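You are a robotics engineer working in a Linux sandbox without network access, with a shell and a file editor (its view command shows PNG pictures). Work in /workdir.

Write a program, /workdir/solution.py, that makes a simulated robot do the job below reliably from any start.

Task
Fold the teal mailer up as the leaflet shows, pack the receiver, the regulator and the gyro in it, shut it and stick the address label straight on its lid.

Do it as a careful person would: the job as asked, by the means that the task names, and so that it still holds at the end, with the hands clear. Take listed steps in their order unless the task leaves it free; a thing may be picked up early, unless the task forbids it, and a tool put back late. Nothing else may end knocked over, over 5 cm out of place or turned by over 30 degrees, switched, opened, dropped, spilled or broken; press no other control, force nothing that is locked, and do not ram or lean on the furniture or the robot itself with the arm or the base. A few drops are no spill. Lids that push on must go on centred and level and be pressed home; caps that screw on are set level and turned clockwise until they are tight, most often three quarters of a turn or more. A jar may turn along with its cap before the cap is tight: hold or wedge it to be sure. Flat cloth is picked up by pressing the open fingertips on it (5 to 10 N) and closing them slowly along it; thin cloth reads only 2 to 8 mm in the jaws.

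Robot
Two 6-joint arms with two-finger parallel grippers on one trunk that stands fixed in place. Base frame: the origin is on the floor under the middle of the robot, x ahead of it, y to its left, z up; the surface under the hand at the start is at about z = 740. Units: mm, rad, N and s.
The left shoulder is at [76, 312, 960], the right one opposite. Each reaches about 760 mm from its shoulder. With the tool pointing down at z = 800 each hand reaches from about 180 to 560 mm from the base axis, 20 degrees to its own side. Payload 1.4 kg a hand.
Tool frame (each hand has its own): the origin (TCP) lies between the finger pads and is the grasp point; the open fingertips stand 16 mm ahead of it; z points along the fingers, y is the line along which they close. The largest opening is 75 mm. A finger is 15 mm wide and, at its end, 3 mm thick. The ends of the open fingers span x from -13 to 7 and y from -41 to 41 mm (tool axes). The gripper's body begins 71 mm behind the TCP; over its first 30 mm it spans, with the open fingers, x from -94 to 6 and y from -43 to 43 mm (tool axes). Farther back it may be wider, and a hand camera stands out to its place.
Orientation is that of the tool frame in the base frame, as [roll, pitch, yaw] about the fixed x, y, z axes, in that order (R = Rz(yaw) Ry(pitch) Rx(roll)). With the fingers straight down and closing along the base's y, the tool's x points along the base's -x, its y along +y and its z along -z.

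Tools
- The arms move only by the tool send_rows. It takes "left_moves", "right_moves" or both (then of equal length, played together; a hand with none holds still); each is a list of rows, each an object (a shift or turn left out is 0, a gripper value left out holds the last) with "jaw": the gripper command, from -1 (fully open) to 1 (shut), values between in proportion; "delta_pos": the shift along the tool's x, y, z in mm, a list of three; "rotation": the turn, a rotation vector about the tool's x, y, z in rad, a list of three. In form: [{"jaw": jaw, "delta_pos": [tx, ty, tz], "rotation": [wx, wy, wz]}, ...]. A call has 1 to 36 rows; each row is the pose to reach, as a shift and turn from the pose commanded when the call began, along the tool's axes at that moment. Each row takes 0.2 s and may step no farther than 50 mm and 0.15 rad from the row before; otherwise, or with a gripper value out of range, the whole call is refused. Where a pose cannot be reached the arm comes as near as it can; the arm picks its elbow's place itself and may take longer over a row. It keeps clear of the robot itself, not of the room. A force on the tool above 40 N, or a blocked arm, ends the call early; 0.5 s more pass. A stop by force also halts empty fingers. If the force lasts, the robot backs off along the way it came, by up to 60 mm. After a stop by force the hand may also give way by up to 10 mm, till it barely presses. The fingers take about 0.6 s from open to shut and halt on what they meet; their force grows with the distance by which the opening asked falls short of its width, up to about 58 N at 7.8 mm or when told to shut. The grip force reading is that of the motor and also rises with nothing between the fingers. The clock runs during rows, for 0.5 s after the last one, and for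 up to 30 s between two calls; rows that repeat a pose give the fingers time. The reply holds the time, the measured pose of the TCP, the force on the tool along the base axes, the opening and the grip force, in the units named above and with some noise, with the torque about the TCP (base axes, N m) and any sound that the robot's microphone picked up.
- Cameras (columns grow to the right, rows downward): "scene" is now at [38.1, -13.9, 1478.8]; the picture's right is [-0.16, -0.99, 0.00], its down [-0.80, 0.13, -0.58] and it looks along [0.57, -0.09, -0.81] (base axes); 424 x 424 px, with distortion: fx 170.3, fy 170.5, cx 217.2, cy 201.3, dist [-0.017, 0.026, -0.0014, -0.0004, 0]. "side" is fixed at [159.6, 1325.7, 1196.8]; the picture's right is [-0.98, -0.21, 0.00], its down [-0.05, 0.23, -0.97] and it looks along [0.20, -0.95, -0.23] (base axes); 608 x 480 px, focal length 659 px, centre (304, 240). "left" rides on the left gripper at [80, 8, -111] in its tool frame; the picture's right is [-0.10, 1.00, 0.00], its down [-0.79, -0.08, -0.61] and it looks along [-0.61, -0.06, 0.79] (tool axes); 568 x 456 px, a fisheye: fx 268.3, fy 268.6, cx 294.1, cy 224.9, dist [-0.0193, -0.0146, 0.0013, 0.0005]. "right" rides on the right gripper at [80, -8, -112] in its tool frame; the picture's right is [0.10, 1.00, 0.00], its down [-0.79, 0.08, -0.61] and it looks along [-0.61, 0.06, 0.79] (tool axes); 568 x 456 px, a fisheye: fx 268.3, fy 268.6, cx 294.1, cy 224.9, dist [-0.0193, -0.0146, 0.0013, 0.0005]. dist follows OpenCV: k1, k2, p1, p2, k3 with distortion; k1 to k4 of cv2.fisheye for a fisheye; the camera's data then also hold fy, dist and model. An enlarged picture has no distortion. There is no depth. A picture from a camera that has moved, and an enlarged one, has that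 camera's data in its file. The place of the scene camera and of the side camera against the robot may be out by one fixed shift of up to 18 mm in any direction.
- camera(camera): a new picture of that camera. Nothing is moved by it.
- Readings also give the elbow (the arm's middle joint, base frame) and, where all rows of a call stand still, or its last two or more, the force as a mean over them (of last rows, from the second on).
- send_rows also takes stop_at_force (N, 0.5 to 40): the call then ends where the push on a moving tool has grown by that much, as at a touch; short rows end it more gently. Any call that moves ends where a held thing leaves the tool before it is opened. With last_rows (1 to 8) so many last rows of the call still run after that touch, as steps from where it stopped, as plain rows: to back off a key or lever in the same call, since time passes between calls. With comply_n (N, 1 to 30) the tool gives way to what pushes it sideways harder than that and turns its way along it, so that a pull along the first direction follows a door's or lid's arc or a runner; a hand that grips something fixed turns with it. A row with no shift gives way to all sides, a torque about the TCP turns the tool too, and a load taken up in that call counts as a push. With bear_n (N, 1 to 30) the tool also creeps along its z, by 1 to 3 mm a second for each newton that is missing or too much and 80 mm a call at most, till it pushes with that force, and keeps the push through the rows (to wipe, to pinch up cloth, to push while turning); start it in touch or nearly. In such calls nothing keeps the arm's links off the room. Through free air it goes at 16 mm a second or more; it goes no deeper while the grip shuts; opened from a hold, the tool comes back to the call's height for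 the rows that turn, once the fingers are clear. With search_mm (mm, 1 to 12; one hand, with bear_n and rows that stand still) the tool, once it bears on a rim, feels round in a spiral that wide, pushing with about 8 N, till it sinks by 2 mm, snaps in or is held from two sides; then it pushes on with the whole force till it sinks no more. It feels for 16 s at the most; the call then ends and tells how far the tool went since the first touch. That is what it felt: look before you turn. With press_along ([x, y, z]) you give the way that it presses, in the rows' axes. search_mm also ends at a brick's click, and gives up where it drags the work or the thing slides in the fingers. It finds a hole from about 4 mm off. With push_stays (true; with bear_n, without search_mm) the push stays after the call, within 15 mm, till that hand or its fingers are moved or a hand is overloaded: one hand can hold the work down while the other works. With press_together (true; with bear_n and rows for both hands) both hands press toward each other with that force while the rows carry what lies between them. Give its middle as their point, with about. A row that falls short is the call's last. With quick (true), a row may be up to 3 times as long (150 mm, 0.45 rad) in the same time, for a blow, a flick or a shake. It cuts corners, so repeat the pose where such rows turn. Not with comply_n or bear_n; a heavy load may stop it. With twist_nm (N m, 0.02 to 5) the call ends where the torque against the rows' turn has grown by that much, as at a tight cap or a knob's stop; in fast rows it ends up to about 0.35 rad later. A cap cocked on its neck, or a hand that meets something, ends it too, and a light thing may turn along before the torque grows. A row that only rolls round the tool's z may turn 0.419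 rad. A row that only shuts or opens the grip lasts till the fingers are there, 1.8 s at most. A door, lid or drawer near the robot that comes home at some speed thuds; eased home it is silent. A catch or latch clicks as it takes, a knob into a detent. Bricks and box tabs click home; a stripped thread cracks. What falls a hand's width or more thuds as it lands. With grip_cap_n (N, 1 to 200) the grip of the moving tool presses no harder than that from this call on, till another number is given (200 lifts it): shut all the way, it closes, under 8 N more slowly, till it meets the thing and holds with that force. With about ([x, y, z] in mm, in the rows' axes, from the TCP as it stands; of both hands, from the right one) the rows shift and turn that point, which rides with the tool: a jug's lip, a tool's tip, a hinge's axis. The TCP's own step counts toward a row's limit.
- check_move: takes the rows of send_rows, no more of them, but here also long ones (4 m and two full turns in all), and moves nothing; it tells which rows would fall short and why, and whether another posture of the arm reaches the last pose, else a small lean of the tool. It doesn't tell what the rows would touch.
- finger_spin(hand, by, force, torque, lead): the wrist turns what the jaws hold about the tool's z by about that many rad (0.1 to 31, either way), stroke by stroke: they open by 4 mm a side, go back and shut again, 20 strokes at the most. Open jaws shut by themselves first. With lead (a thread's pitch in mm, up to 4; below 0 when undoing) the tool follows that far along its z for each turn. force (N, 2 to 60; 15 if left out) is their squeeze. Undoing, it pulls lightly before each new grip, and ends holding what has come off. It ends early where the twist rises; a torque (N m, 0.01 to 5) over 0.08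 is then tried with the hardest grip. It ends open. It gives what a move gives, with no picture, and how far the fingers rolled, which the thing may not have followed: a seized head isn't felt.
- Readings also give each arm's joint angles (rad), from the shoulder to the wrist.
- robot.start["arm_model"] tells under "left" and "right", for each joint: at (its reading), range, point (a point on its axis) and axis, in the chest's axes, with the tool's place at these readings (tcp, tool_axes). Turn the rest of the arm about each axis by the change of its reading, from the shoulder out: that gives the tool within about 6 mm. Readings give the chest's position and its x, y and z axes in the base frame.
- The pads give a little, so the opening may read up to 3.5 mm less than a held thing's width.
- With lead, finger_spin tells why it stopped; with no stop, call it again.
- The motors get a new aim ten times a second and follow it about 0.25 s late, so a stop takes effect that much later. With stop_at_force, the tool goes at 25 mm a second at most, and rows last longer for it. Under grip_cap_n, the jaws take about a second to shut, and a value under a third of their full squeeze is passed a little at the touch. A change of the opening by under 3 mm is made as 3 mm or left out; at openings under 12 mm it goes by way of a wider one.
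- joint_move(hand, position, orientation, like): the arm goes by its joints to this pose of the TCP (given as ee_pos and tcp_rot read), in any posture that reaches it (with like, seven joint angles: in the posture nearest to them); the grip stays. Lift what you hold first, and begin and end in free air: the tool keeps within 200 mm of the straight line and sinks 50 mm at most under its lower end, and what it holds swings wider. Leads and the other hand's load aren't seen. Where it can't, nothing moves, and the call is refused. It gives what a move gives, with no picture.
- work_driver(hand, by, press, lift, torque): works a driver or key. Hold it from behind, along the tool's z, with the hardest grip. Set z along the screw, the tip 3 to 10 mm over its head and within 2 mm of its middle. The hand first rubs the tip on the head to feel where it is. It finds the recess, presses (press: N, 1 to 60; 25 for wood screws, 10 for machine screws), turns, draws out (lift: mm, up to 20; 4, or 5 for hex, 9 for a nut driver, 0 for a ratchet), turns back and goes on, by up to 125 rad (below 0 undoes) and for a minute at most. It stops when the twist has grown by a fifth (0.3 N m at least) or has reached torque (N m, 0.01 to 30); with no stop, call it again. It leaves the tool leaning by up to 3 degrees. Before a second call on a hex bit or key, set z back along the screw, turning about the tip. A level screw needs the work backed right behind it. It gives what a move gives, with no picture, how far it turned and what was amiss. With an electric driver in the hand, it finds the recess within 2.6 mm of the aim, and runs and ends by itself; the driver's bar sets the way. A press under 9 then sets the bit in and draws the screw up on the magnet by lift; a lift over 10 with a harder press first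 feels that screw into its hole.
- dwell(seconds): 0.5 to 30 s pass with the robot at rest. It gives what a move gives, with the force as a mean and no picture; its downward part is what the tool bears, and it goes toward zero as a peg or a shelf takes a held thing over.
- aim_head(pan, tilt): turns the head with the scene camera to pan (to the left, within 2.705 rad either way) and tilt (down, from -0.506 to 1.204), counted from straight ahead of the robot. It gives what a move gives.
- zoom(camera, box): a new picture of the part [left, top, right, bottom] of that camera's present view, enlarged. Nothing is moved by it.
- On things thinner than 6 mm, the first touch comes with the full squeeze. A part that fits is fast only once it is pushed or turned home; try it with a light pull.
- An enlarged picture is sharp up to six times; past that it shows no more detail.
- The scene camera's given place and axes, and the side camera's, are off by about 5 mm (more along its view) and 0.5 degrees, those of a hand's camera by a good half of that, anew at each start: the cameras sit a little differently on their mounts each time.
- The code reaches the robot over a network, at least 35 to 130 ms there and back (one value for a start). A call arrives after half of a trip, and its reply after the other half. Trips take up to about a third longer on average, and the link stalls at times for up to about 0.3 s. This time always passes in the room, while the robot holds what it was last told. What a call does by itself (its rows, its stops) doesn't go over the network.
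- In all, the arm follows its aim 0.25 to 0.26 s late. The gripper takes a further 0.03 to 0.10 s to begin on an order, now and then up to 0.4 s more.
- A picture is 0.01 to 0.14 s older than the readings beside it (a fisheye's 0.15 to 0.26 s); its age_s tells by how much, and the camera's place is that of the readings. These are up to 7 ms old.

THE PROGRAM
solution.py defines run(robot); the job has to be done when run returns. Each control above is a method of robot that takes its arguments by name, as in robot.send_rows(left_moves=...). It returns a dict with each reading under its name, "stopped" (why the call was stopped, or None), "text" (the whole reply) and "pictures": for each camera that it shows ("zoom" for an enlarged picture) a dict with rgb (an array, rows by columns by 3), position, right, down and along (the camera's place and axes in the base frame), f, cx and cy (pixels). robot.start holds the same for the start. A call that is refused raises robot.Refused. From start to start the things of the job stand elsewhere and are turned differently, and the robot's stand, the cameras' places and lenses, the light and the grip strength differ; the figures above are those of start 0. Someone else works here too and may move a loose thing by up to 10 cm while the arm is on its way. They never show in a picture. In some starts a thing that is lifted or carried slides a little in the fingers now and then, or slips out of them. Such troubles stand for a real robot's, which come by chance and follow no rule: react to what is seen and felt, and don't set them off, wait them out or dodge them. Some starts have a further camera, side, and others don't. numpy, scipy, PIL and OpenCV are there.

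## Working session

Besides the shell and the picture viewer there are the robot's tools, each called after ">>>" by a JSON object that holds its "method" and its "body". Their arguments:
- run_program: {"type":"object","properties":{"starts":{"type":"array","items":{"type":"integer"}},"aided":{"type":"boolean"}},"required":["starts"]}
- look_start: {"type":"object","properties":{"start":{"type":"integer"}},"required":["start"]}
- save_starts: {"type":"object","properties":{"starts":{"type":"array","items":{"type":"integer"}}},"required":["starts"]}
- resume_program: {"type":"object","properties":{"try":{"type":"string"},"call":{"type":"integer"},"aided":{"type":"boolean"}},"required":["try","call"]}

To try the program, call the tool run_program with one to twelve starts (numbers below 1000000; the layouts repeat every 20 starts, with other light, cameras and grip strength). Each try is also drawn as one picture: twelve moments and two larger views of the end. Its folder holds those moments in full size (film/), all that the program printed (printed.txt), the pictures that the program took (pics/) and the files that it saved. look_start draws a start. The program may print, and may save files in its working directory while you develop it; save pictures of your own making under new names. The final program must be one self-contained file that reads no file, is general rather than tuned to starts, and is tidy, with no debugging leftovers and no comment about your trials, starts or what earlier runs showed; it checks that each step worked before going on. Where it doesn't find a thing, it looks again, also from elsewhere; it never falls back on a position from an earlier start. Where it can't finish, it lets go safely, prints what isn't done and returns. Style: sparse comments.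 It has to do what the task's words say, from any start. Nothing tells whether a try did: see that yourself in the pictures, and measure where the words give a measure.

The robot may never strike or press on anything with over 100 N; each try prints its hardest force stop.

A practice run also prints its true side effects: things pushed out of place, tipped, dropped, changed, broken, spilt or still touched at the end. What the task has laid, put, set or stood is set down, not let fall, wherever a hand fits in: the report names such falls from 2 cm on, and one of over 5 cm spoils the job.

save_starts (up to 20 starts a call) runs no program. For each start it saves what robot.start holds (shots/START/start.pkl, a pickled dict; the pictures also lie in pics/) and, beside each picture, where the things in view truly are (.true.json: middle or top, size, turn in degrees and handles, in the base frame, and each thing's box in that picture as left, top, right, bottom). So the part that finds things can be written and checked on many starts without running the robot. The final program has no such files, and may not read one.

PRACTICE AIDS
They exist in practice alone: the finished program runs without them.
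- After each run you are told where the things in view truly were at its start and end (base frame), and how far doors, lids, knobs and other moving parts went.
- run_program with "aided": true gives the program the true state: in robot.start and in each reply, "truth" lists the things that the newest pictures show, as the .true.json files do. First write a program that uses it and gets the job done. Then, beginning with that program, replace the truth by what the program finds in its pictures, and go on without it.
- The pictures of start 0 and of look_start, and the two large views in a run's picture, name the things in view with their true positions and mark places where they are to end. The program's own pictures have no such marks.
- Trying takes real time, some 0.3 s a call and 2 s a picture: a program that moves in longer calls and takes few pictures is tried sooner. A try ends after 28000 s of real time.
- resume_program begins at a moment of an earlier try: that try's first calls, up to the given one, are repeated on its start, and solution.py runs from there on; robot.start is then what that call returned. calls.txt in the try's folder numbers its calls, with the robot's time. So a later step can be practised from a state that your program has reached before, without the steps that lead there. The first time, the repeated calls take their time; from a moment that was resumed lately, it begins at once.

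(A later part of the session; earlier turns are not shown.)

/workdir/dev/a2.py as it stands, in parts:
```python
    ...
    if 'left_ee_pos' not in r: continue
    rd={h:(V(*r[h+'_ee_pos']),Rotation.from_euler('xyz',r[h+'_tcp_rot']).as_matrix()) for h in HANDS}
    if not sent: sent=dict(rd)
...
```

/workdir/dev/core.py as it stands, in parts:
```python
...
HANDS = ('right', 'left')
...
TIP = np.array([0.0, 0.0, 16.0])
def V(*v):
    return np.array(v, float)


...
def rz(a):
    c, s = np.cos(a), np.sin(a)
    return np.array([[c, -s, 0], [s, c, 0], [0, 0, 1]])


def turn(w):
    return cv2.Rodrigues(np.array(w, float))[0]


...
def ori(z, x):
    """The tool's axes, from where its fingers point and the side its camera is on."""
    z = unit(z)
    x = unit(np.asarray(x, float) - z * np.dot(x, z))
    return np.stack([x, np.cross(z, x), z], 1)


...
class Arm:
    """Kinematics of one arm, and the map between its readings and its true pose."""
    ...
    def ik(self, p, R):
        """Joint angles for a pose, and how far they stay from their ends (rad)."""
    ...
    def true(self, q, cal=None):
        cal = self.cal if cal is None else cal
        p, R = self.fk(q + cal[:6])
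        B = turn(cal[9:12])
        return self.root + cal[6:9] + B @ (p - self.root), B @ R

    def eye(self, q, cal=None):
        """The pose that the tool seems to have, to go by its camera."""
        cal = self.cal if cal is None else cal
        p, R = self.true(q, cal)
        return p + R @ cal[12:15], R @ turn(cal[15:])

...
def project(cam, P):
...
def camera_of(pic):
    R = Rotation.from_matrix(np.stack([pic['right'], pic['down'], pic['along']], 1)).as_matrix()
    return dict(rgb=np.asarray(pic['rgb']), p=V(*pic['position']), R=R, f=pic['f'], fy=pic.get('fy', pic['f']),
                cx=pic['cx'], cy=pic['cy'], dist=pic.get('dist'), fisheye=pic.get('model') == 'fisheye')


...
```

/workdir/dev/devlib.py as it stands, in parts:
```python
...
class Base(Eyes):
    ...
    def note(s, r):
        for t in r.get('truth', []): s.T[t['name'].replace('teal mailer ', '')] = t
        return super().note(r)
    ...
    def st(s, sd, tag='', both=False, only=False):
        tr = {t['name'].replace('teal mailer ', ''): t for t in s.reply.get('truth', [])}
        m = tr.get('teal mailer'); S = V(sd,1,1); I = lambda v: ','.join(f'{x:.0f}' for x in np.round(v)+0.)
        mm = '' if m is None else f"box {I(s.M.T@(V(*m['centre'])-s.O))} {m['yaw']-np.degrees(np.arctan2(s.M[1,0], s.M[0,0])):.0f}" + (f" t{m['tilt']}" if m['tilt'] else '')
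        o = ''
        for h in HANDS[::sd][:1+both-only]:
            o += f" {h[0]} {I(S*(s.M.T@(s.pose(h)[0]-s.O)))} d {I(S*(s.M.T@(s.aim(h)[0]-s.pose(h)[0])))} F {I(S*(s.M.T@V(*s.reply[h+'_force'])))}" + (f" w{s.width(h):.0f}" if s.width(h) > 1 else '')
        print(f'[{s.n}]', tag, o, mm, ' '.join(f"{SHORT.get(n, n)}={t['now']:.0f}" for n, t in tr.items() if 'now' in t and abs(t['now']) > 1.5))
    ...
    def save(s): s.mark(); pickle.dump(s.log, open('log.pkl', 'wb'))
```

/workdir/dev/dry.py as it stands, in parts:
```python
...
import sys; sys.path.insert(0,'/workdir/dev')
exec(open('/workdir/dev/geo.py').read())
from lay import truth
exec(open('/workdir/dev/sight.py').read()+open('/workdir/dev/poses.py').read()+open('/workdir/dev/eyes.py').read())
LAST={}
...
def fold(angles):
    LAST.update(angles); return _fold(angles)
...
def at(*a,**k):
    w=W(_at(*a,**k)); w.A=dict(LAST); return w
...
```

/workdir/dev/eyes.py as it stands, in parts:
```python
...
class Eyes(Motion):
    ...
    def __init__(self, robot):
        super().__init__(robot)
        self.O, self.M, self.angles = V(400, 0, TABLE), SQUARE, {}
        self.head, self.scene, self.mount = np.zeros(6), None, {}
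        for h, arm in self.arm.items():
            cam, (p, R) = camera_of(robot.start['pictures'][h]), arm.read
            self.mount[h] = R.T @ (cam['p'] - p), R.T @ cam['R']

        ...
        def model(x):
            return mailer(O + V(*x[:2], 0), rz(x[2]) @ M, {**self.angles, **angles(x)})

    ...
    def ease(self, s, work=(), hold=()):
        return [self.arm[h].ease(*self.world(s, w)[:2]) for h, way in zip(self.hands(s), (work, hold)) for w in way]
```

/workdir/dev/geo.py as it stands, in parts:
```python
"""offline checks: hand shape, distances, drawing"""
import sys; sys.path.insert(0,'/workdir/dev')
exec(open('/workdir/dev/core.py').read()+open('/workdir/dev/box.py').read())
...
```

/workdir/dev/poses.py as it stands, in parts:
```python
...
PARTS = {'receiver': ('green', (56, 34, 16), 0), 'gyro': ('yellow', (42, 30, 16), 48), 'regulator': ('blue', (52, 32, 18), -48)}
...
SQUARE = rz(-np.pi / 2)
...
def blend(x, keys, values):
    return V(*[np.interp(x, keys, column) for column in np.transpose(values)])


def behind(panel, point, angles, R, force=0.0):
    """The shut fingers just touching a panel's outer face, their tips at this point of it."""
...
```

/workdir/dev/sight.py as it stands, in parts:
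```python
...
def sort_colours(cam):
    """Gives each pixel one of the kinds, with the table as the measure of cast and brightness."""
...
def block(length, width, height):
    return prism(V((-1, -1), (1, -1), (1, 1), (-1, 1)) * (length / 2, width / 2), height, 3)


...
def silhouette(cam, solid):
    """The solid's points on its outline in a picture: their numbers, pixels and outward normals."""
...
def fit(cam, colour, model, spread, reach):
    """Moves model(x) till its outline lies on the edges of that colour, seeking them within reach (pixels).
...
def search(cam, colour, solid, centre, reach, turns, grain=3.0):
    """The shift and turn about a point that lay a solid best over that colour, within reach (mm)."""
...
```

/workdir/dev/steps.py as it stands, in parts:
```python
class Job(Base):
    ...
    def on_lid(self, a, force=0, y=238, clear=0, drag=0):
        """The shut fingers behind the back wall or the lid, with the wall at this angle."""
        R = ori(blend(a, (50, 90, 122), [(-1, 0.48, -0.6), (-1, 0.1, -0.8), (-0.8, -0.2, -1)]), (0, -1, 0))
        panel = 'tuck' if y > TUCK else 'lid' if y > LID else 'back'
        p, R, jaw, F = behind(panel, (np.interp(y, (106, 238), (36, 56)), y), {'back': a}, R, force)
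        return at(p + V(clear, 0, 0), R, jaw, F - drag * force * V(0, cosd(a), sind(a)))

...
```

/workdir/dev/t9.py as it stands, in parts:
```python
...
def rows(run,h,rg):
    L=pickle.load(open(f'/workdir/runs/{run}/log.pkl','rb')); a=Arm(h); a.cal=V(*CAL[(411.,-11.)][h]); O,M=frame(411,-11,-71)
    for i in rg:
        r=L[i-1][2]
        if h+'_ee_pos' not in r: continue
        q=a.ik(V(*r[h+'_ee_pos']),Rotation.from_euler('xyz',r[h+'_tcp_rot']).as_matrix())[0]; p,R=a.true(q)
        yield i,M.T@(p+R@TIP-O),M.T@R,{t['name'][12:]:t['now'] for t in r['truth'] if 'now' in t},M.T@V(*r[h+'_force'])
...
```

```bash
cd /workdir; for s in 1 7 16 9 4; do echo == $s; ./sh 82 $s 2 3 | sed -n '/ wall /,$p' | sed 's/ box [-0-9,]* -*[0-9]*//' | grep -v "free\|  over"; done
```

```text
== 1
[79] wall  r 42,5,63 d -1,-1,4 F 2,-3,2 L=4 B=131 F=78
[80] (7, 143)  r 44,-4,47 d -3,-6,5 F 2,3,6 L=12 B=141 Rbe=-7 F=76
[81] (9.5, 145)  r 44,-6,45 d -3,-4,7 F 0,5,7 L=10 B=143 Rbe=-12 F=75
[82] (11.5, 148)  r 44,-8,42 d -3,-3,10 F 0,4,8 L=11 B=145 Rbe=-18 F=72
[83] over  r 44,-9,40 d -3,-1,12 F 0,4,7 L=8 B=147 Rbe=-25 F=70
  locate False [5.2 0.1] -0.1 {'front': 67, 'back': 89} 327 0.93
[86] located  r 191,-46,149 d -2,1,1 F 1,1,0 Lw=24 Rbe=-10
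clock 182.0
[89] holds  l 168,-43,174 d 2,-3,-4 F 0,1,-1 w74 r -57,-57,36 d 1,-1,2 F 1,-1,18 w2 F=86 Rbe=-9 B=79 Lw=24
[91] shifted  l 141,-45,174 d 2,-3,-4 F 0,0,-1 w74 r -60,-59,36 d 4,0,2 F -2,1,19 w2 F=87 Rbe=-9 B=79 Lw=24
  locate False [ 3.4 -3. ] -0.3 {} 211 0.72
[92] located  l 144,-49,174 d 2,-3,-4 F 0,0,-1 w74 F=87 Rbe=-9 B=79 Lw=24
[95] back  l 61,54,39 d -3,-9,-6 F 1,-1,1 Lbe=144 F=86 B=60 Lw=24
[98] stood  l 56,53,182 d 0,6,1 F 1,4,1 F=87 Lw=24 Rbe=-9 B=92
[102] front  l 62,-41,28 d 0,10,3 F 2,0,2 Lfe=167 F=86 Lbe=83 B=85 Lw=24
[106] back  l 119,99,124 d 5,-5,-4 F 0,-1,0 Lw=24 F=86 Lbe=83 Rbe=-9 B=63
[108] ears  l 140,11,128 d 1,-2,-2 F -1,2,0 F=86 Lw=24 Lbe=83 Lfe=97 Rbe=-9
[111] pried  l 154,-4,51 d 11,4,9 F 3,-2,1 w40 Li=56 Lt=13 F=86 Lo=6 Lfe=97 Lbe=83 Lw=24
[114] under  l 218,-4,1 d -8,0,4 F 4,-1,2 Li=26 Lt=2 F=86 Lfe=97 Rbe=-9 Lbe=83
[115] half  l 170,0,80 d 0,-4,-3 F 2,-1,-3 Li=44 F=86 Lt=10 Lo=24 Lfe=97 Lbe=83 Lw=24
[116] raised  l 81,0,88 d 4,-4,-3 F 2,-4,3 Li=75 Lt=15 F=86 Lfe=97 Lo=64 Lbe=83 Lw=24
[118] rolled  l 72,-8,49 d 24,2,-16 F -1,-6,15 w66 Li=92 Lt=14 Lo=93 Lfe=148 F=86 Lbe=142 B=74 Lw=24
<run_path>.Stuck: not rolled
== 7
[79] wall  r 43,8,62 d -2,-4,5 F 1,2,1 L=4 B=132 F=78
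[80] (7, 141)  r 44,0,47 d -3,-10,5 F 3,7,9 L=9 B=141 Rbe=-7 F=76
[81] (9.5, 143)  r 45,-2,45 d -4,-8,7 F 0,4,7 L=9 B=143 Rbe=-13 F=75
[82] (11.5, 145)  r 45,-4,43 d -4,-7,9 F 0,6,9 L=8 B=145 Rbe=-18 F=73
[83] (13.5, 148)  r 45,-5,41 d -4,-5,11 F -1,6,10 B=147 L=8 Rbe=-23 F=71
[84] over  r 45,-7,39 d -4,-4,13 F 0,5,9 B=149 L=7 Rbe=-29 F=69
  locate False [1.3 0.7] -0.7 {'front': 68, 'back': 90} 304 0.92
[87] located  r 192,-38,149 d 0,-1,1 F 1,2,-1 Lw=24 Rbe=-12
clock 178.4
[90] holds  l 169,-42,171 d 0,-2,-1 F 1,0,0 w75 r -59,-57,35 d 3,-2,3 F 1,-1,18 w2 F=86 Rbe=-12 B=82 Lw=24
[92] shifted  l 150,-44,172 d 0,-2,-2 F 0,0,-1 w75 r -60,-59,35 d 4,0,3 F -2,-2,18 w2 F=87 Rbe=-12 B=81 Lw=24
  locate False [ 2.1 -2.7] -0.2 {} 229 0.71
[93] located  l 153,-47,172 d 0,-2,-2 F 0,0,-1 w75 F=87 Rbe=-12 B=81 Lw=24
[96] back  l 59,53,37 d -1,-9,-4 F 2,-1,2 Lbe=153 F=87 B=65 Lw=24
[99] stood  l 55,53,181 d 1,6,2 F 0,3,0 F=87 Lw=24 Rbe=-12 B=92
[103] front  l 61,-40,29 d 1,9,3 F 2,-1,2 Lfe=167 F=87 Lbe=88 B=87 Lw=24
[107] back  l 117,99,123 d 7,-4,-3 F 1,-2,1 Lw=24 F=87 Lbe=88 Rbe=-12 B=64
[109] ears  l 142,10,126 d -1,-1,0 F 0,1,-1 F=87 Lw=24 Lbe=88 Lfe=97 Rbe=-12
[112] pried  l 162,-6,49 d 3,6,11 F 2,-1,2 w40 Li=57 Lt=12 F=87 Lfe=97 Lbe=88 Lw=24
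[115] under  l 218,-3,2 d -8,-1,3 F 3,0,2 Li=26 F=87 Lfe=97 Rbe=-12 B=65
[116] half  l 169,-1,80 d 1,-3,-3 F 2,-1,-1 Li=44 F=87 Lt=8 Lo=26 Lfe=97 Lbe=88 Lw=24
[117] raised  l 78,1,93 d 7,-5,-8 F 2,-1,2 Li=67 Lt=13 F=87 Lfe=97 Lo=69 Lbe=88 Lw=24
[119] rolled  l 77,-9,51 d 19,3,-17 F 2,-6,14 w66 Lt=13 Li=94 Lfe=127 Lo=92 F=86 Lbe=155 Lw=24 B=80
<run_path>.Stuck: not rolled
== 16
[79] wall  r 43,7,64 d -2,-3,4 F -1,-1,1 L=4 Rw=30 B=132 F=77
[80] (7, 142)  r 44,-5,49 d -3,-5,3 F 2,5,6 Rw=24 L=12 B=141 Rbe=-8 F=75
[81] (9.5, 145)  r 44,-7,46 d -3,-3,6 F 0,2,7 Rw=21 L=11 B=144 Rbe=-15 F=73
[82] (11.5, 147)  r 44,-8,44 d -3,-2,8 F -1,5,8 Rw=19 L=11 B=146 Rbe=-19 F=71
[83] over  r 45,-10,42 d -4,0,9 F -1,4,7 Rw=18 L=8 B=148 Rbe=-27 F=69
  locate False [ 5.4 -0.2] -0.2 {'front': 66, 'back': 89} 321 0.91
[86] located  r 191,-45,151 d -1,1,-1 F 0,3,0 Rw=24 Rbe=-11
clock 181.1
[89] holds  l 170,-43,170 d 0,-3,0 F 0,1,-1 w75 r -58,-57,35 d 2,-2,3 F 0,0,18 w2 F=87 Rbe=-10 B=81 Rw=24
[91] shifted  l 188,-6,170 d 0,-2,0 F 0,2,0 w75 r -60,-58,34 d 4,-1,4 F -2,-1,15 w2 F=87 Rbe=-10 B=80 Rw=24
  locate False [ 3.3 -1. ] -0.1 {} 196 0.61
  locate True [-4.7  2.6] -0.0 {} 188 0.62
[94] located  l 188,-6,170 d 0,-2,0 F 0,2,0 w75 F=87 Rbe=-10 B=80 Rw=24
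[97] back  l 60,52,37 d -2,-8,-3 F 2,-2,1 Lbe=143 F=87 B=63
[100] stood  l 53,52,182 d 3,7,1 F -1,3,0 t1 F=88 L=2 Rw=24 Rbe=-10 B=92
[104] front  l 62,-39,28 d 0,8,3 F 3,1,1 Lfe=171 F=87 Lbe=82 B=86
[106] ears  l 156,-34,85 d 1,-1,-1 F -1,0,0 F=87 Lfe=99 Lbe=82
[109] pried  l 156,-4,48 d 8,4,13 F 2,-1,2 w40 Li=54 Lt=15 F=87 Lo=2 Lfe=99 Lbe=82
[112] under  l 214,-4,4 d -4,0,1 F 2,-1,2 Li=25 Lt=5 F=87 Rbe=-10 B=84 Lfe=99
[113] half  l 170,-1,82 d 0,-3,-5 F 1,0,-2 Li=41 F=87 Lt=12 Lo=24 Lfe=99 Lbe=82
[114] raised  l 81,-1,90 d 4,-3,-5 F 3,-1,2 Li=73 Lt=17 F=87 Lfe=99 Lo=60 Lbe=84
[116] rolled  l 79,-15,53 d 16,8,-19 F 2,-8,16 w66 Li=101 Lt=14 Lfe=99 Lo=77 F=87 Lbe=139
<run_path>.Stuck: not rolled
== 9
[85] wall  r 42,5,63 d -1,0,5 F 0,1,1 L=4 B=132 F=78
[86] (7, 142)  r 43,-4,49 d -2,-6,3 F 0,5,5 L=11 B=140 Rbe=-6 F=77
[87] (9.5, 146)  r 43,-7,45 d -2,-3,7 F 1,5,7 L=10 B=143 Rbe=-12 F=75
[88] (11.5, 148)  r 44,-9,42 d -3,-1,10 F -2,5,7 L=11 B=145 Rbe=-17 F=72
[89] over  r 44,-11,40 d -2,0,12 F -1,5,7 L=8 B=147 Rbe=-25 F=70
  locate False [7.8 0.6] -0.6 {'front': 65, 'back': 89} 290 0.93
[92] located  r 191,-46,149 d -1,0,1 F 1,1,0 Lw=24 Rbe=-9
clock 195.6
[95] holds  l 170,-48,172 d 0,-1,-2 F 1,0,0 w74 r -58,-59,35 d 2,0,3 F -1,0,17 w2 F=87 Rbe=-9 B=80 Lw=24
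[97] shifted  l 154,-38,172 d 0,-1,-2 F 0,0,-1 w74 r -59,-61,35 d 3,2,3 F 0,0,17 w2 F=87 Rbe=-9 B=79 Lw=24
  locate False [ 4.1 -3.1] -0.0 {} 183 0.65
  locate True [0. 1.] -0.0 {} 183 0.64
[100] located  l 154,-38,172 d 0,-1,-2 F 0,0,-1 w74 F=87 Rbe=-9 B=79 Lw=24
[103] back  l 60,52,37 d -2,-7,-3 F 1,-1,1 Lbe=143 F=86 B=63 Lw=24
[106] stood  l 55,52,182 d 1,7,2 F 0,3,-1 t1 F=88 Lw=24 L=2 Rbe=-9 B=92
[110] front  l 65,-39,26 d -3,8,5 F 3,1,1 Lfe=169 F=86 Lbe=82 B=85
[114] back  l 118,98,121 d 6,-3,-1 F 0,-1,0 Lw=24 F=86 Lbe=82 Rbe=-9 B=64
[116] ears  l 141,10,127 d 0,-2,0 F 0,1,1 F=86 Lw=24 Lbe=82 Lfe=98 Rbe=-9
[119] pried  l 169,0,56 d -4,0,4 F 6,0,6 w40 Li=49 F=86 Lt=11 Lfe=98 Lbe=82 Lw=24
[122] under  l 218,-5,1 d -8,1,4 F 6,-1,6 Li=21 F=87 Lfe=98 Rbe=-9 B=64
[123] half  l 168,-4,79 d 2,0,-2 F 1,0,-2 Li=39 Lt=9 F=87 Lo=26 Lfe=98 Lbe=82 Lw=24
[124] raised  l 79,-2,90 d 6,-2,-4 F 2,-1,2 Li=32 Lt=7 F=87 Lo=90 Lfe=98 Lbe=90 Lw=24
[126] rolled  l 86,-3,38 d 10,-3,-4 F -1,-1,6 w66 Lt=38 Lo=88 Li=95 Lfe=98 Lbe=89 F=87 B=64
[129] shut  l 77,0,29 d 13,-10,-9 F 1,0,2 w32 Li=115 Lo=90 Lfe=95 Lt=33 Lbe=90 F=86 B=64
[130] shut  l 77,0,29 d 13,-10,-9 F 1,0,2 w31 Li=114 Lo=90 Lfe=95 Lt=34 Lbe=90 F=86 B=65
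[131] shut  l 77,0,29 d 13,-10,-9 F 0,-1,2 w31 Li=114 Lo=90 Lfe=95 Lt=34 Lbe=90 F=86 B=65
[132] shut  l 77,0,29 d 13,-10,-9 F 2,-1,2 w31 Li=114 Lo=90 Lfe=95 Lt=34 Lbe=90 F=86 B=65
[133] shut  l 77,1,29 d 13,-11,-9 F 2,-2,3 w31 Li=113 Lo=90 Lfe=95 Lt=34 Lbe=90 F=86 B=65
[135] slid  l 76,-2,29 d 14,-8,-16 F 3,-4,25 w40 Li=108 Lo=89 Lt=30 Lfe=95 Lbe=89 F=86 B=66
[137] let go  l 86,-9,78 d 0,1,0 F 1,-2,1 t1 Li=82 Lfe=95 Lt=29 F=86 Lo=52 Lbe=82 Lw=24
[138] pressed  l 57,-9,58 d 29,3,8 F -5,0,15 Li=84 Lt=28 Lfe=95 Lo=82 F=86 Lbe=155 B=80 Lw=24
[143] shut  l 92,-9,19 d -2,-1,1 F -2,-2,-1 w2 Lfe=90 Li=126 Lo=18 Lbe=87 Lt=38 F=86 Lw=24 B=84
[145] slid  l 92,-10,13 d -2,0,0 F -1,-1,17 w3 Lfe=91 Li=127 Lo=16 Lbe=87 F=89 Lt=38 B=84 Lw=24
[147] let go  l 85,-6,79 d 1,-2,-1 F -1,-1,0 Lfe=91 F=87 Lbe=87 Li=74 Lw=24 Lo=16 Lt=24
[148] pressed  l 122,-66,12 d -36,60,54 F 0,0,1 Lfe=114 F=87 Lo=16 Li=74 Lt=24 Lbe=87 Rbe=-9
<run_path>.Stuck: not seated
== 4
[81] wall  r 43,6,63 d -1,-2,4 F 0,0,1 L=4 Rw=30 B=132 F=77
[82] (7, 142)  r 43,-2,48 d -2,-9,4 F 2,6,8 L=11 Rw=26 B=141 Rbe=-7 F=76
[83] (9.5, 145)  r 43,-5,46 d -2,-5,6 F 0,3,7 L=10 Rw=24 B=143 Rbe=-13 F=74
[84] (11.5, 146)  r 43,-7,44 d -2,-4,8 F 0,6,6 L=9 Rw=22 B=145 Rbe=-18 F=73
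[85] over  r 43,-8,42 d -2,-2,10 F -1,4,7 L=7 Rw=22 B=146 Rbe=-23 F=72
  locate False [ 6.9 -1.1] -0.0 {'front': 67, 'back': 89} 310 0.83
[88] located  r 190,-45,151 d 0,-1,-1 F 1,1,-1 Rw=24 Rbe=-8
clock 181.8
[91] holds  l 171,-48,170 d -1,1,0 F 0,0,-1 w75 r -58,-59,35 d 2,1,3 F 0,0,19 w2 F=87 Rbe=-8 B=80 Rw=24
[93] shifted  l 195,-6,171 d -1,1,-1 F -1,0,0 w75 r -58,-58,35 d 2,0,3 F 1,1,16 w2 F=87 Rbe=-8 B=79 Rw=24
  locate False [ 4.8 -0.8] 0.2 {} 190 0.63
  locate True [-3.4 -0.7] 0.2 {} 181 0.62
[96] located  l 195,-6,171 d -1,1,-1 F -1,0,0 w75 F=87 Rbe=-8 B=79 Rw=24
[99] back  l 60,54,39 d -2,-9,-5 F 1,-1,2 Lbe=143 F=86 B=62
[102] stood  l 57,52,178 d -1,8,5 F -1,2,-1 t1 F=87 L=3 Rw=24 Rbe=-8 B=92
[106] front  l 63,-39,27 d -1,8,4 F 3,0,1 Lfe=171 F=86 Lbe=82 B=85
[108] ears  l 156,-35,85 d 1,0,-1 F -2,0,-2 F=86 Lfe=100 Lbe=82
[111] pried  l 179,-2,49 d -14,2,11 F 8,0,5 w40 Li=35 F=86 Lt=15 Lbe=82 Lfe=100
[114] under  l 223,-6,-1 d -13,2,6 F 6,-3,4 Li=12 F=86 Rbe=-8 B=85 Rw=24
[115] half  l 170,-4,78 d 0,0,-1 F 3,0,-1 Li=38 F=86 Lt=17 Lo=22 Lfe=100 Lbe=82
[116] raised  l 80,-2,90 d 4,-2,-5 F 4,-2,1 Li=25 Lt=10 F=86 Lo=90 Lfe=100 Lbe=90
[118] rolled  l 98,-10,27 d -2,3,6 F -1,0,2 w67 Lfe=90 Lo=89 Lt=90 Li=61 Lbe=89 F=86
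[121] shut  l 84,-6,25 d 6,-4,-5 F 4,-2,5 w18 Lfe=89 Li=84 Lo=89 Lt=83 Lbe=89 F=86 B=84
[122] shut  l 89,-5,26 d 1,-5,-6 F -1,0,2 w9 Lfe=90 Li=111 Lo=90 Lt=69 Lbe=90 F=86 B=84
[124]  ! heard: click, click
[124] slid  l 90,-9,9 d 0,-1,4 F -1,1,12 w10 Lfe=90 Lo=90 Li=100 Lt=80 Lbe=90 F=86 B=86
[126] let go  l 85,-5,78 d 1,-3,0 F -2,1,-1 t1 Lt=80 Li=99 Lfe=90 Lo=90 F=87 Lbe=90
[127] pressed  l 89,-11,62 d -3,5,4 F 0,-2,23 Lt=94 Lfe=90 Li=87 Lo=90 F=86 Lbe=90
  locate False [ 2.3 -1.4] -0.1 {} 294 0.94
[132] located  r 230,-41,168 d -1,-1,2 F -1,-2,0 Rw=24 Lt=92 Lfe=90 Lo=90
clock 292.9
```

```bash
cd /workdir; for s in 1 7 16 9 4; do echo == $s $(./sh 82 $s 1 4 | grep "located\|holds\|over \|shifted" | sed 's/\] \([a-z]*\) .* box \([-0-9,]* -*[0-9]*\).*/ \1 \2;/' | tr -d '\n'); done; ./sh 82 4 4 5 | sed 's/ box [-0-9,]* -*[0-9]*//' | grep -v "free\|  over"
```

```text
== 1 [56 located -2,1,2 0;[67 located -2,1,1 0;[72 over -2,1,1 0;[74 located -2,1,1 0;[83 over -2,1,1 0;[86 located -2,-4,2 0;[89 holds -3,5,2 0;[91 shifted 1,4,2 0;[92 located -2,1,2 0;
== 7 [56 located 8,-1,2 -2;[67 located 8,-2,1 -2;[72 over 8,-2,1 -2;[74 located 8,-2,1 -2;[84 over 8,-3,1 -2;[87 located 9,-5,2 -2;[90 holds 8,1,2 -1;[92 shifted 11,2,1 -2;[93 located 8,0,1 -2;
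== 16 [56 located 9,0,1 -2;[67 located 10,1,1 -2;[72 over 10,1,1 -2;[74 located 9,0,1 -2;[83 over 9,0,1 -2;[86 located 9,-5,2 -2;[89 holds 10,3,2 -2;[91 shifted 11,2,1 -2;[94 located 11,2,1 -2;
== 9 [45 located -1,-7,1 1;[62 located -4,-4,2 0;[73 located -5,-4,1 1;[78 over -4,-4,1 1;[80 located -4,-5,1 0;[89 over -4,-5,1 0;[92 located -4,-12,2 1;[95 holds -5,-2,2 2;[97 shifted -1,-2,2 1;[100 located -1,-2,2 1;
== 4 [56 located 1,0,2 -0;[67 located 1,0,1 0;[72 over 1,0,1 0;[76 located 1,0,1 0;[85 over 1,-1,1 0;[88 located 1,-9,2 -1;[91 holds 1,2,2 0;[93 shifted 1,4,2 0;[96 located 1,4,2 0;[132 located 1,1,1 0;[135 holds 0,0,2 0;[137 shifted -3,-2,2 0;[138 located 0,1,2 -0;[174 shifted -2,0,3 0;[178 located 0,0,1 -1;
[135] holds  r 230,-40,169 d -1,-2,1 F -1,-2,-2 l -60,-60,34 d 4,2,4 F 1,0,16 w2 Lfe=90 Li=87 Lt=92 Lo=90 F=87 Lbe=90 B=88 Rw=24
[137] shifted  r 356,-39,169 d -1,-1,1 F -1,-1,-1 l -62,-63,32 d 6,5,6 F 0,-1,17 w2 Lfe=90 Li=87 Lt=92 Lo=90 F=88 Lbe=90 B=88
  locate False [-3.   3.4] 0.4 {} 230 0.94
[138] located  r 360,-38,169 d -1,-1,1 F -1,-1,-1 Lfe=90 Li=87 Lt=92 Lo=90 F=88 Lbe=90 B=88
[141] back  r 58,47,33 d 0,-3,1 F 0,-1,0 Rbe=170 Lfe=90 Li=87 Lt=92 Lo=90 F=88 B=88 Rw=24 Lbe=90
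[145] front  r 62,-40,27 d 0,9,5 F 1,1,0 Rfe=169 Lfe=90 Li=87 Lt=92 Lo=90 F=88 Rbe=99 Lbe=90
[149] back  r 122,94,120 d 1,0,0 F 2,-3,0 Rw=-27 Lfe=90 Li=87 Lt=92 Lo=90 F=88 Lbe=90 Rbe=99 L=-8 B=85
[151] ears  r 140,10,128 d 1,-1,-1 F -1,3,0 Lfe=90 Li=87 Lt=92 Lo=90 F=88 Rw=-3 Lbe=90 Rfe=98 Rbe=99 B=88
[154] pried  r 160,-4,54 d 4,4,7 F 7,-2,2 w40 Ri=48 Lfe=90 Rt=12 Li=87 Lt=92 Lo=90 F=88 Ro=7 Rfe=98 Lbe=90
[157] under  r 220,-3,2 d -10,-1,3 F 6,-1,6 Ri=21 Lfe=90 Li=87 Lt=92 Lo=90 F=88 Lbe=90 B=88
[158] half  r 168,-2,81 d 2,-2,-4 F 2,0,-2 Ri=41 Lfe=90 Li=87 Lt=92 Lo=90 F=88 Rt=10 Lbe=90 Ro=26 Rw=-4
[159] raised  r 77,-1,92 d 8,-3,-7 F 2,-2,0 Ri=34 Rt=7 Lfe=90 Li=87 Lt=92 Lo=90 F=88 Ro=90 Rfe=98 Rw=-4
[161] rolled  r 97,-12,28 d -1,6,5 F 0,0,3 w66 Rfe=90 Ro=89 Rt=98 Ri=52 Lfe=90 Rbe=90 Li=87 Lt=92 Lo=90 F=88
[164] shut  r 83,-6,23 d 7,-4,-3 F 3,-1,6 w18 Rfe=89 Ri=84 Ro=89 Rt=83 Lfe=90 Rbe=89 Li=87 Lt=92 Lo=90 F=88
[165] shut  r 87,-6,24 d 3,-4,-4 F -1,0,1 w9 t1 Rfe=90 Ri=110 Ro=90 Rt=70 Lfe=90 Rbe=90 Li=87 Lt=92 Lo=90 F=88
[167]  ! heard: click, click
[167] slid  r 88,-9,9 d 2,-1,4 F -2,2,11 w10 Rfe=90 Ro=90 Ri=100 Lfe=90 Rt=80 Rbe=90 Li=87 Lt=92 Lo=90 F=88
[169] let go  r 84,-8,76 d 2,0,2 F 2,-2,0 t1 Rt=81 Lfe=90 Ri=98 Ro=90 Rfe=90 Li=87 Lt=92 Lo=90 F=89 Rbe=90
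[170] pressed  r 86,-11,62 d 0,5,4 F -1,0,23 Rt=94 Lfe=90 Ri=86 Ro=90 Rfe=90 Li=87 Lt=92 Lo=90 Rbe=90 F=88
[174] shifted  r 112,-41,174 d 0,0,-4 F 0,0,0 l -59,-61,34 d 3,3,4 F 1,0,16 w2 t1 Lfe=90 Li=87 Lt=92 Lo=90 F=89 Lbe=90 Rw=-4 B=89 Rt=93
  locate False [-0.7  2.1] 0.8 {} 257 0.94
[178] located  r 231,-44,169 d 1,1,1 F -1,-1,0 Rw=-3 Rt=93 Lt=92 Rfe=90 Ro=90 Lfe=90 Lo=90 Ri=86
clock 416.4
  spot green [341.6 269.2 744. ] 171.0 0.66 60 0.91
  spot green [331.8 272.5 744. ] 171.2 0.66 22 1.0
[186] ('grip', 31)  l 387,-45,7 d -1,1,1 F 0,1,1 w33 Rw=-3 Rt=93 Rfe=90 Ro=90 Ri=86 Rbe=90
  locate False [0.2 0.2] -0.1 {} 224 0.93
[192] down  l 0,-2,13 d 0,1,-6 F 0,0,7 w33 F=89 B=89 Li=87 Ri=86 Lfe=90 Rfe=90 Lo=90 Ro=90 Lt=92 Rt=93
  spot green [ 390.7 -113.   744. ] -1.2 0.75 42 0.89
  spot yellow [344.1 350.9 744. ] 47.6 0.53 16 0.55
  spot yellow [345.8 351.5 744. ] 45.0 0.56 25 0.68
  spot yellow [344.4 342.3 744. ] 165.7 0.7 20 0.57
  spot yellow [351.6 343.6 744. ] 1.4 0.56 29 0.69
  spot yellow [339.7 346.5 744. ] 180.6 0.68 23 0.59
  spot yellow [347.4 348.5 744. ] 28.3 0.61 19 0.56
  spot yellow [351.8 349.7 744. ] 24.0 0.61 32 0.84
  spot yellow [340.7 342.6 744. ] 0.7 0.69 25 0.56
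  spot yellow [344.8 348.1 744. ] 50.5 0.58 21 0.68
  spot yellow [344.2 341.4 744. ] 165.1 0.7 19 0.59
  spot yellow [345.6 349.6 744. ] 38.5 0.54 22 0.69
  spot yellow [343.6 341.9 744. ] 163.6 0.7 17 0.61
  spot yellow [339.3 350.9 744. ] 178.0 0.67 26 0.57
<run_path>.Stuck: the gyro is not in the mailer
```

```bash
cd /workdir; ls runs/082_start4/pics | grep png | tail -32 | tr '\n' ' '; python3 - <<'E'
from PIL import Image
import glob
f=sorted(glob.glob('/workdir/runs/082_start4/pics/*.png'))
z=[x for x in f if 'zoom' in x][-8:-6]; h=[x for x in f if 'left' in x][-6:-4]
ims=[Image.open(x).convert('RGB').resize((500,500 if 'zoom' in x else 400)) for x in z+h]
o=Image.new('RGB',(1000,900))
for i,m in enumerate(ims): o.paste(m,((i%2)*500,(i//2)*500))
o.save('/workdir/pics/a.png'); print(z,h)
E
```

```text
046_zoom.png 070_zoom.png 085_zoom.png 094_zoom.png 095_zoom.png 096_zoom.png 111_zoom.png 119_zoom.png 120_zoom.png 121_zoom.png 135_zoom.png 163_zoom.png 170_zoom.png 185_zoom.png 215_zoom.png 216_zoom.png 221_left.png 228_zoom.png 234_zoom.png 235_zoom.png 236_zoom.png 242_left.png 244_zoom.png 249_left.png 251_zoom.png 252_zoom.png 257_left.png 259_zoom.png 265_left.png 267_zoom.png 272_left.png 277_left.png ['/workdir/runs/082_start4/pics/234_zoom.png', '/workdir/runs/082_start4/pics/235_zoom.png'] ['/workdir/runs/082_start4/pics/242_left.png', '/workdir/runs/082_start4/pics/249_left.png']
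```

View /workdir/pics/a.png

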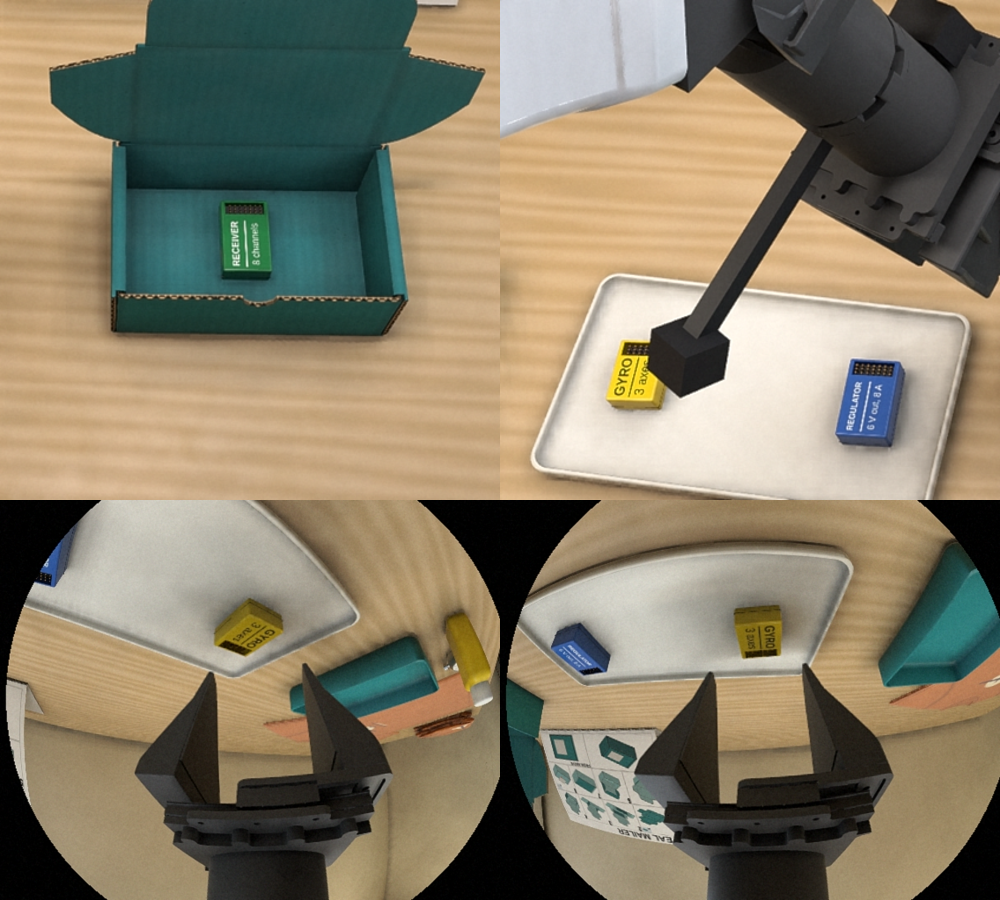

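```bash
cd /workdir; cat > dev/rec.py <<'E'
"""recorded pictures of a run, with the calibration of that run"""
import sys; sys.path.insert(0,'/workdir/dev')
exec(open('/workdir/dev/geo.py').read()); exec(open('/workdir/dev/sight.py').read()+open('/workdir/dev/poses.py').read()+open('/workdir/dev/eyes.py').read())
import pickle,glob,re
class Rec:
    def __init__(s,run):
        s.L=pickle.load(open(f'/workdir/runs/{run}/log.pkl','rb')); f=max(glob.glob(f'/workdir/runs/{run}/state*.pkl'),key=lambda x:int(re.findall(r'state(\d+)',x)[0])); s.S=pickle.load(open(f,'rb')); s.n0=s.S['vars']['n']-len(s.L)
        s.arm={h:Arm(h) for h in HANDS}
        for h in HANDS: s.arm[h].cal=s.S['arm'][h]['cal']
    def views(s):
        T={}
        for i,(n,k,r) in enumerate(s.L):
            for t in r.get('truth',[]): T[t['name'].replace('teal mailer ','')]=t
            if n in('zoom','camera'): yield i+1+s.n0,(k['camera'] if n=='camera' else 'zoom'),dict(T)
    def cam(s,n):
        nm,k,r=s.L[n-1-s.n0]; c=k['camera'] if nm=='camera' else 'zoom'; cam=camera_of(r['pictures'][c]); v=s.S['vars']
        if c in HANDS:
            a=s.arm[c]; j=n-1-s.n0
            while c+'_ee_pos' not in s.L[j][2]: j-=1
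            r=s.L[j][2]; q=a.ik(V(*r[c+'_ee_pos']),Rotation.from_euler('xyz',r[c+'_tcp_rot']).as_matrix())[0]; p,R=a.eye(q)
            return sort_colours({**cam,'p':p+R@v['mount'][c][0],'R':R@v['mount'][c][1]})
        return sort_colours({**cam,'p':cam['p']+v['head'][:3],'R':turn(v['head'][3:])@cam['R']})
COL=np.uint8([(200,150,80),(60,60,60),(0,160,160),(0,200,0),(0,0,255),(255,255,0),(255,255,255)])
def over(cam,solid,box=None,k=4):
    U=np.vstack([project(cam,p).reshape(-1,2) for p in solid]); lo=np.maximum(U.min(0)-15,0).astype(int); hi=(U.max(0)+15).astype(int); ims=[]
    for im in (cam['rgb'],COL[cam['kinds']]):
        im=cv2.resize(np.ascontiguousarray(im[lo[1]:hi[1],lo[0]:hi[0]]),None,fx=k,fy=k,interpolation=cv2.INTER_NEAREST)
        for u in silhouette(cam,solid)[1]: cv2.circle(im,tuple(((u-lo)*k).astype(int)),1,(255,0,0),-1)
        ims.append(im)
    return np.hstack(ims)
def sheet_of(ims,cols=2):
    H=max(i.shape[0] for i in ims); W=max(i.shape[1] for i in ims); o=np.zeros((H*((len(ims)+cols-1)//cols),W*cols,3),np.uint8)
    for j,i in enumerate(ims): o[j//cols*H:j//cols*H+i.shape[0],j%cols*W:j%cols*W+i.shape[1]]=i
    cv2.imwrite('/workdir/pics/a.png',o[...,::-1])
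E
cat > dev/a3.py <<'E'
from rec import *
R=Rec('082_start4'); ims=[]
for n,c,T in R.views():
    if n>180 and c=='left':
        name='receiver' if n<190 else 'gyro'; colour,size,_=PARTS[name]; cam=R.cam(n); centre=V(*T[name]['centre'][:2],744); shape=block(*size)
        shift,spin,score=search(cam,colour,[shape+centre],centre,120,range(0,180,10),2)
        place=lambda x:(centre+shift+V(*x[:2],0),rz(spin+x[2])); model=lambda x:[place(x)[0]+shape@place(x)[1].T]
        x,_,agree,share=fit(cam,colour,model,(4,4,.15),6); print(n,shift,np.degrees(spin),x[:2],np.degrees(x[2]),score,agree,share); ims.append(over(cam,model(x),k=3))
sheet_of(ims[:4])
E
python3 dev/a3.py
```

```text
184 [-14.   2.   0.] 170.0 [2.6 0.6] 1.3701491034421265 0.657088122605364 22 0.9999999999545455
203 [-10.  -4.   0.] 160.0 [1.7 1.5] 12.565607653779642 0.6885735623599701 19 0.5428571428416327
210 [-10.   2.   0.] 170.0 [ 3.9 -0.6] 9.627083145153467 0.683823479546441 22 0.6111111110941359
218 [-14.  -2.   0.] 10.0 [ 3.8 -0.4] -8.74300747718061 0.6877076411960132 25 0.5555555555432099
225 [-10.  -4.   0.] 150.0 [3.1 0.2] 13.494940640963383 0.6963503649635037 18 0.580645161271592
232 [-12.  -4.   0.] 10.0 [2.4 1.5] -3.921315905728738 0.694136291600634 22 0.54999999998625
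237 [-16.   6.   0.] 170.0 [ 4.3 -0.1] 8.275762794377508 0.666127728375101 25 0.5555555555432099
```

View /workdir/pics/a.png

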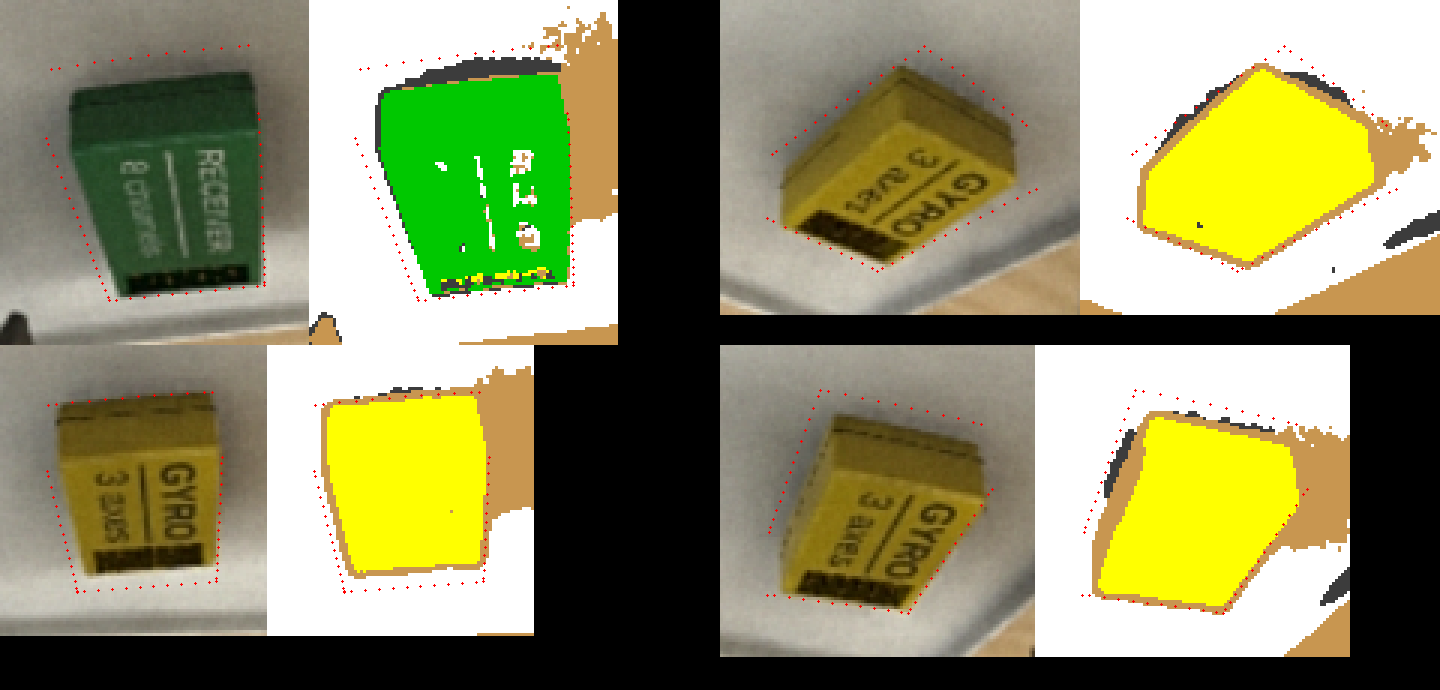

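```bash
cd /workdir; cat > dev/a4.py <<'E'
from dry import *
b=Job(18)
def grip(a,w,k):
    Q,t=fold({'back':a,'wing+':w})['wing+']; R=Q@rz(np.radians(k))@ori((-1,0,0),(0,-1,0))
    return at(Q@V(121,184,1.5)+t+10*R[:,2],R)
for a in (50,60,70,85,100,108):
    o=f'a{a}:'
    for w in (40,20,0,-15,-30):
        o+=f' | w{w}'
        for k in (min(a*.75-15,54),a*.75-30):
            e=[]
            for x,y in ((380,0),(400,0),(380,-110),(400,-110),(390,10)):
                b.O,b.M=V(x,y,740),SQUARE; e.append([b.ease(s,[grip(a,w,k)])[0] for s in (1,-1)])
            o+=' %d/%d'%tuple(np.min(e,0))
    print(o)
for a in (30,35,40,45,50):
    o=f'on_lid {a}'
    for x,y in ((380,0),(400,0),(410,0),(380,-110),(400,-110),(410,-110)):
        b.O,b.M=V(x,y,740),SQUARE; o+=' %d/%d'%tuple(b.ease(1,[b.on_lid(a),b.on_lid(a,clear=60)]))
    print(o)
E
python3 dev/a4.py
```

```text
a50: | w40 41/46 34/43 | w20 3/28 16/20 | w0 -40/-24 -53/-24 | w-15 -59/-54 -82/-116 | w-30 -70/-70 -92/-105
a60: | w40 45/50 36/45 | w20 15/34 20/24 | w0 -33/-18 -42/-4 | w-15 -48/-39 -62/-57 | w-30 -58/-55 -72/-74
a70: | w40 50/56 40/50 | w20 27/41 25/29 | w0 -16/6 -22/15 | w-15 -38/-28 -50/-39 | w-30 -47/-41 -60/-55
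a85: | w40 54/57 41/41 | w20 45/53 34/40 | w0 20/34 15/31 | w-15 0/12 -14/6 | w-30 -22/-18 -42/-33
a100: | w40 33/39 26/30 | w20 44/47 40/40 | w0 28/47 22/45 | w-15 10/29 3/24 | w-30 -4/12 -12/5
a108: | w40 21/28 19/25 | w20 32/35 30/32 | w0 28/46 26/45 | w-15 11/30 8/29 | w-30 -4/14 -6/12
on_lid 30 41/37 29/30 22/23 33/29 26/16 19/9
on_lid 35 41/37 33/34 26/27 33/30 30/20 23/13
on_lid 40 42/37 38/37 31/32 33/30 33/24 28/17
on_lid 45 42/37 41/37 36/37 33/30 33/29 33/22
on_lid 50 42/37 41/37 41/37 33/30 33/30 33/28
```

```bash
cd /workdir; cat > dev/a5.py <<'E'
from rec import *
R=Rec(sys.argv[1]); st=pickle.load(open(glob.glob(f'/workdir/runs/{sys.argv[1]}/state{sys.argv[2]}.pkl')[0],'rb'))['vars']; O,M=st['O'],st['M']; print(O)
SHORT = {'front wall':'F','back wall':'B','lid':'L','right outer wall':'Ro','right wall top':'Rt','right inner wall':'Ri','left outer wall':'Lo','left wall top':'Lt','left inner wall':'Li','right front ear':'Rfe','left front ear':'Lfe','right back ear':'Rbe','left back ear':'Lbe','right lid wing':'Rw','left lid wing':'Lw','tuck flap':'T'}
for n in range(int(sys.argv[3]),int(sys.argv[4])+1):
    nm,k,r=R.L[n-1-R.n0]
    if 'left_ee_pos' not in r: continue
    o=''
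    for h in HANDS:
        a=R.arm[h]; q=a.ik(V(*r[h+'_ee_pos']),Rotation.from_euler('xyz',r[h+'_tcp_rot']).as_matrix())[0]; p,Q=a.true(q); o+=f' {h[0]} {(M.T@(p+Q@TIP-O)).round()} F{(M.T@V(*r[h+"_force"])).round()} m{np.degrees(np.minimum(q-a.LOW,a.HIGH-q)).min():.0f}'
    print(n,r['clock'],o,' '.join(f"{SHORT[t['name'][12:]]}={t['now']:.0f}" for t in r.get('truth',[]) if 'now' in t and abs(t['now'])>1.5))
E
python3 dev/a5.py 082_start0 67 73 78;  python3 dev/a5.py 082_start14 67 73 78; python3 dev/a5.py 082_start1 67 73 78
```

```text
[422.9 -26.9 740. ]
73 148.1  r [ 64. -44. 103.] F[-1.  0. -1.] m47 l [-54.  31.   2.] F[-1. -1. 20.] m59 B=45 F=78 Lw=30
75 155.6  r [153. 114. 156.] F[ 0. -0. -0.] m3 l [-196.   -1.   17.] F[-0.  1.  1.] m51 Lw=30
76 158.8  r [153. 114. 156.] F[-0. -1.  1.] m2 l [-201.   -2.    0.] F[-1. -3. 20.] m50 Lw=30
77 161.3  r [ 57. 202.  37.] F[1. 0. 0.] m1 l [-201.   -2.    0.] F[ 1. -3. 20.] m50 L=-3 B=12
78 166.4  r [-11.  57.  87.] F[-1.  4.  1.] m-0 l [-197.   -1.    3.] F[0. 0. 0.] m50 B=23 L=-2 F=78 Lw=30
[418.3 -89.  740. ]
73 150.8  r [ 63. -46. 103.] F[-1. -1. -1.] m36 l [-54.  27.   0.] F[ 0.  0. 18.] m62 B=43 F=78 Lw=46
75 158.7  r [155. 119. 143.] F[ 0. -1. -0.] m1 l [-196.   -1.   15.] F[-1.  1.  2.] m60 Lw=46
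76 161.9  r [155. 119. 143.] F[-1. -0.  1.] m1 l [-200.   -5.   -0.] F[-0.  2. 19.] m59 Lw=46
77 164.7  r [ 54. 213.  52.] F[0. 0. 0.] m-1 l [-199.   -5.   -0.] F[-0.  1. 18.] m59 L=-3 B=19
78 170.1  r [-6. 97. 90.] F[0. 0. 0.] m9 l [-196.   -1.    3.] F[ 0. -0.  0.] m60 L=-2 B=30 Lw=46
[390.8 -22.3 740. ]
73 146.9  r [ 64. -44. 103.] F[-1. -0. -2.] m48 l [-54.  29.   2.] F[-1. -1. 19.] m65 B=43 F=78 Lw=31
75 154.2  r [156. 126. 171.] F[-1. -3. -0.] m26 l [-198.   -0.   15.] F[-0. -0.  1.] m49 Lw=31
76 157.3  r [156. 126. 171.] F[-1. -2. -1.] m26 l [-200.   -3.    1.] F[-0. -1. 19.] m48 Lw=31
77 159.9  r [ 60. 231.  78.] F[2. 5. 1.] m35 l [-200.   -2.    1.] F[ 1.  0. 18.] m48 
78 164.5  r [ 59. -72. 131.] F[ 0.  2. -0.] m34 l [-200.   -2.    1.] F[-1. -1. 17.] m48 L=6 Lw=31
```

```bash
cd /workdir; cat > dev/a4.py <<'E'
from dry import *
b=Job(18)
def on_lid(a,keys,clear=0,y=238):
    R = ori(blend(a, (50, 90, 122), keys), (0, -1, 0))
    p, R, jaw, F = behind('tuck', (56, y), {'back': a}, R, 0)
    return at(p + V(clear, 0, 0), R)
for keys in ([(-1, 0.48, -0.6), (-1, 0.1, -0.8), (-0.8, -0.2, -1)],[(-1, 0.55, -0.6), (-1, 0.25, -0.7), (-0.8, -0.1, -1)]):
  for a in (35,45,60,75,90,105,120,134):
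    o=f'on_lid {a}'
    for x,y,w in ((380,0,0),(400,0,4),(410,0,4),(380,-110,0),(400,-110,4),(410,-110,4)):
        b.O,b.M=V(x,y,740),rz(np.radians(w))@SQUARE; o+=' %d/%d'%tuple(b.ease(1,[on_lid(a,keys),on_lid(a,keys,100)]))
    print(o)
E
python3 dev/a4.py
```

```text
on_lid 35 41/34 20/14 13/7 33/22 18/-3 11/-3
on_lid 45 42/34 30/24 23/17 33/28 28/2 21/-3
on_lid 60 41/34 36/27 29/20 33/29 30/3 24/-3
on_lid 75 40/35 38/28 32/22 34/18 32/2 25/-6
on_lid 90 40/34 38/23 38/21 32/10 22/0 20/-3
on_lid 105 42/27 33/18 31/16 26/9 18/0 16/-1
on_lid 120 37/25 29/17 27/16 24/10 17/4 15/2
on_lid 134 46/33 38/26 36/24 32/18 25/12 24/11
on_lid 35 44/36 28/23 21/16 35/29 27/4 20/-3
on_lid 45 44/36 38/33 31/26 35/29 33/13 30/6
on_lid 60 43/35 40/33 40/33 34/29 33/18 33/12
on_lid 75 41/34 39/33 39/33 33/30 32/21 32/17
on_lid 90 40/34 38/33 38/33 33/23 33/13 33/12
on_lid 105 44/38 43/29 43/28 36/17 29/9 27/8
on_lid 120 44/32 37/24 35/23 31/16 24/10 23/8
on_lid 134 50/39 45/32 43/31 38/23 31/17 30/16
```

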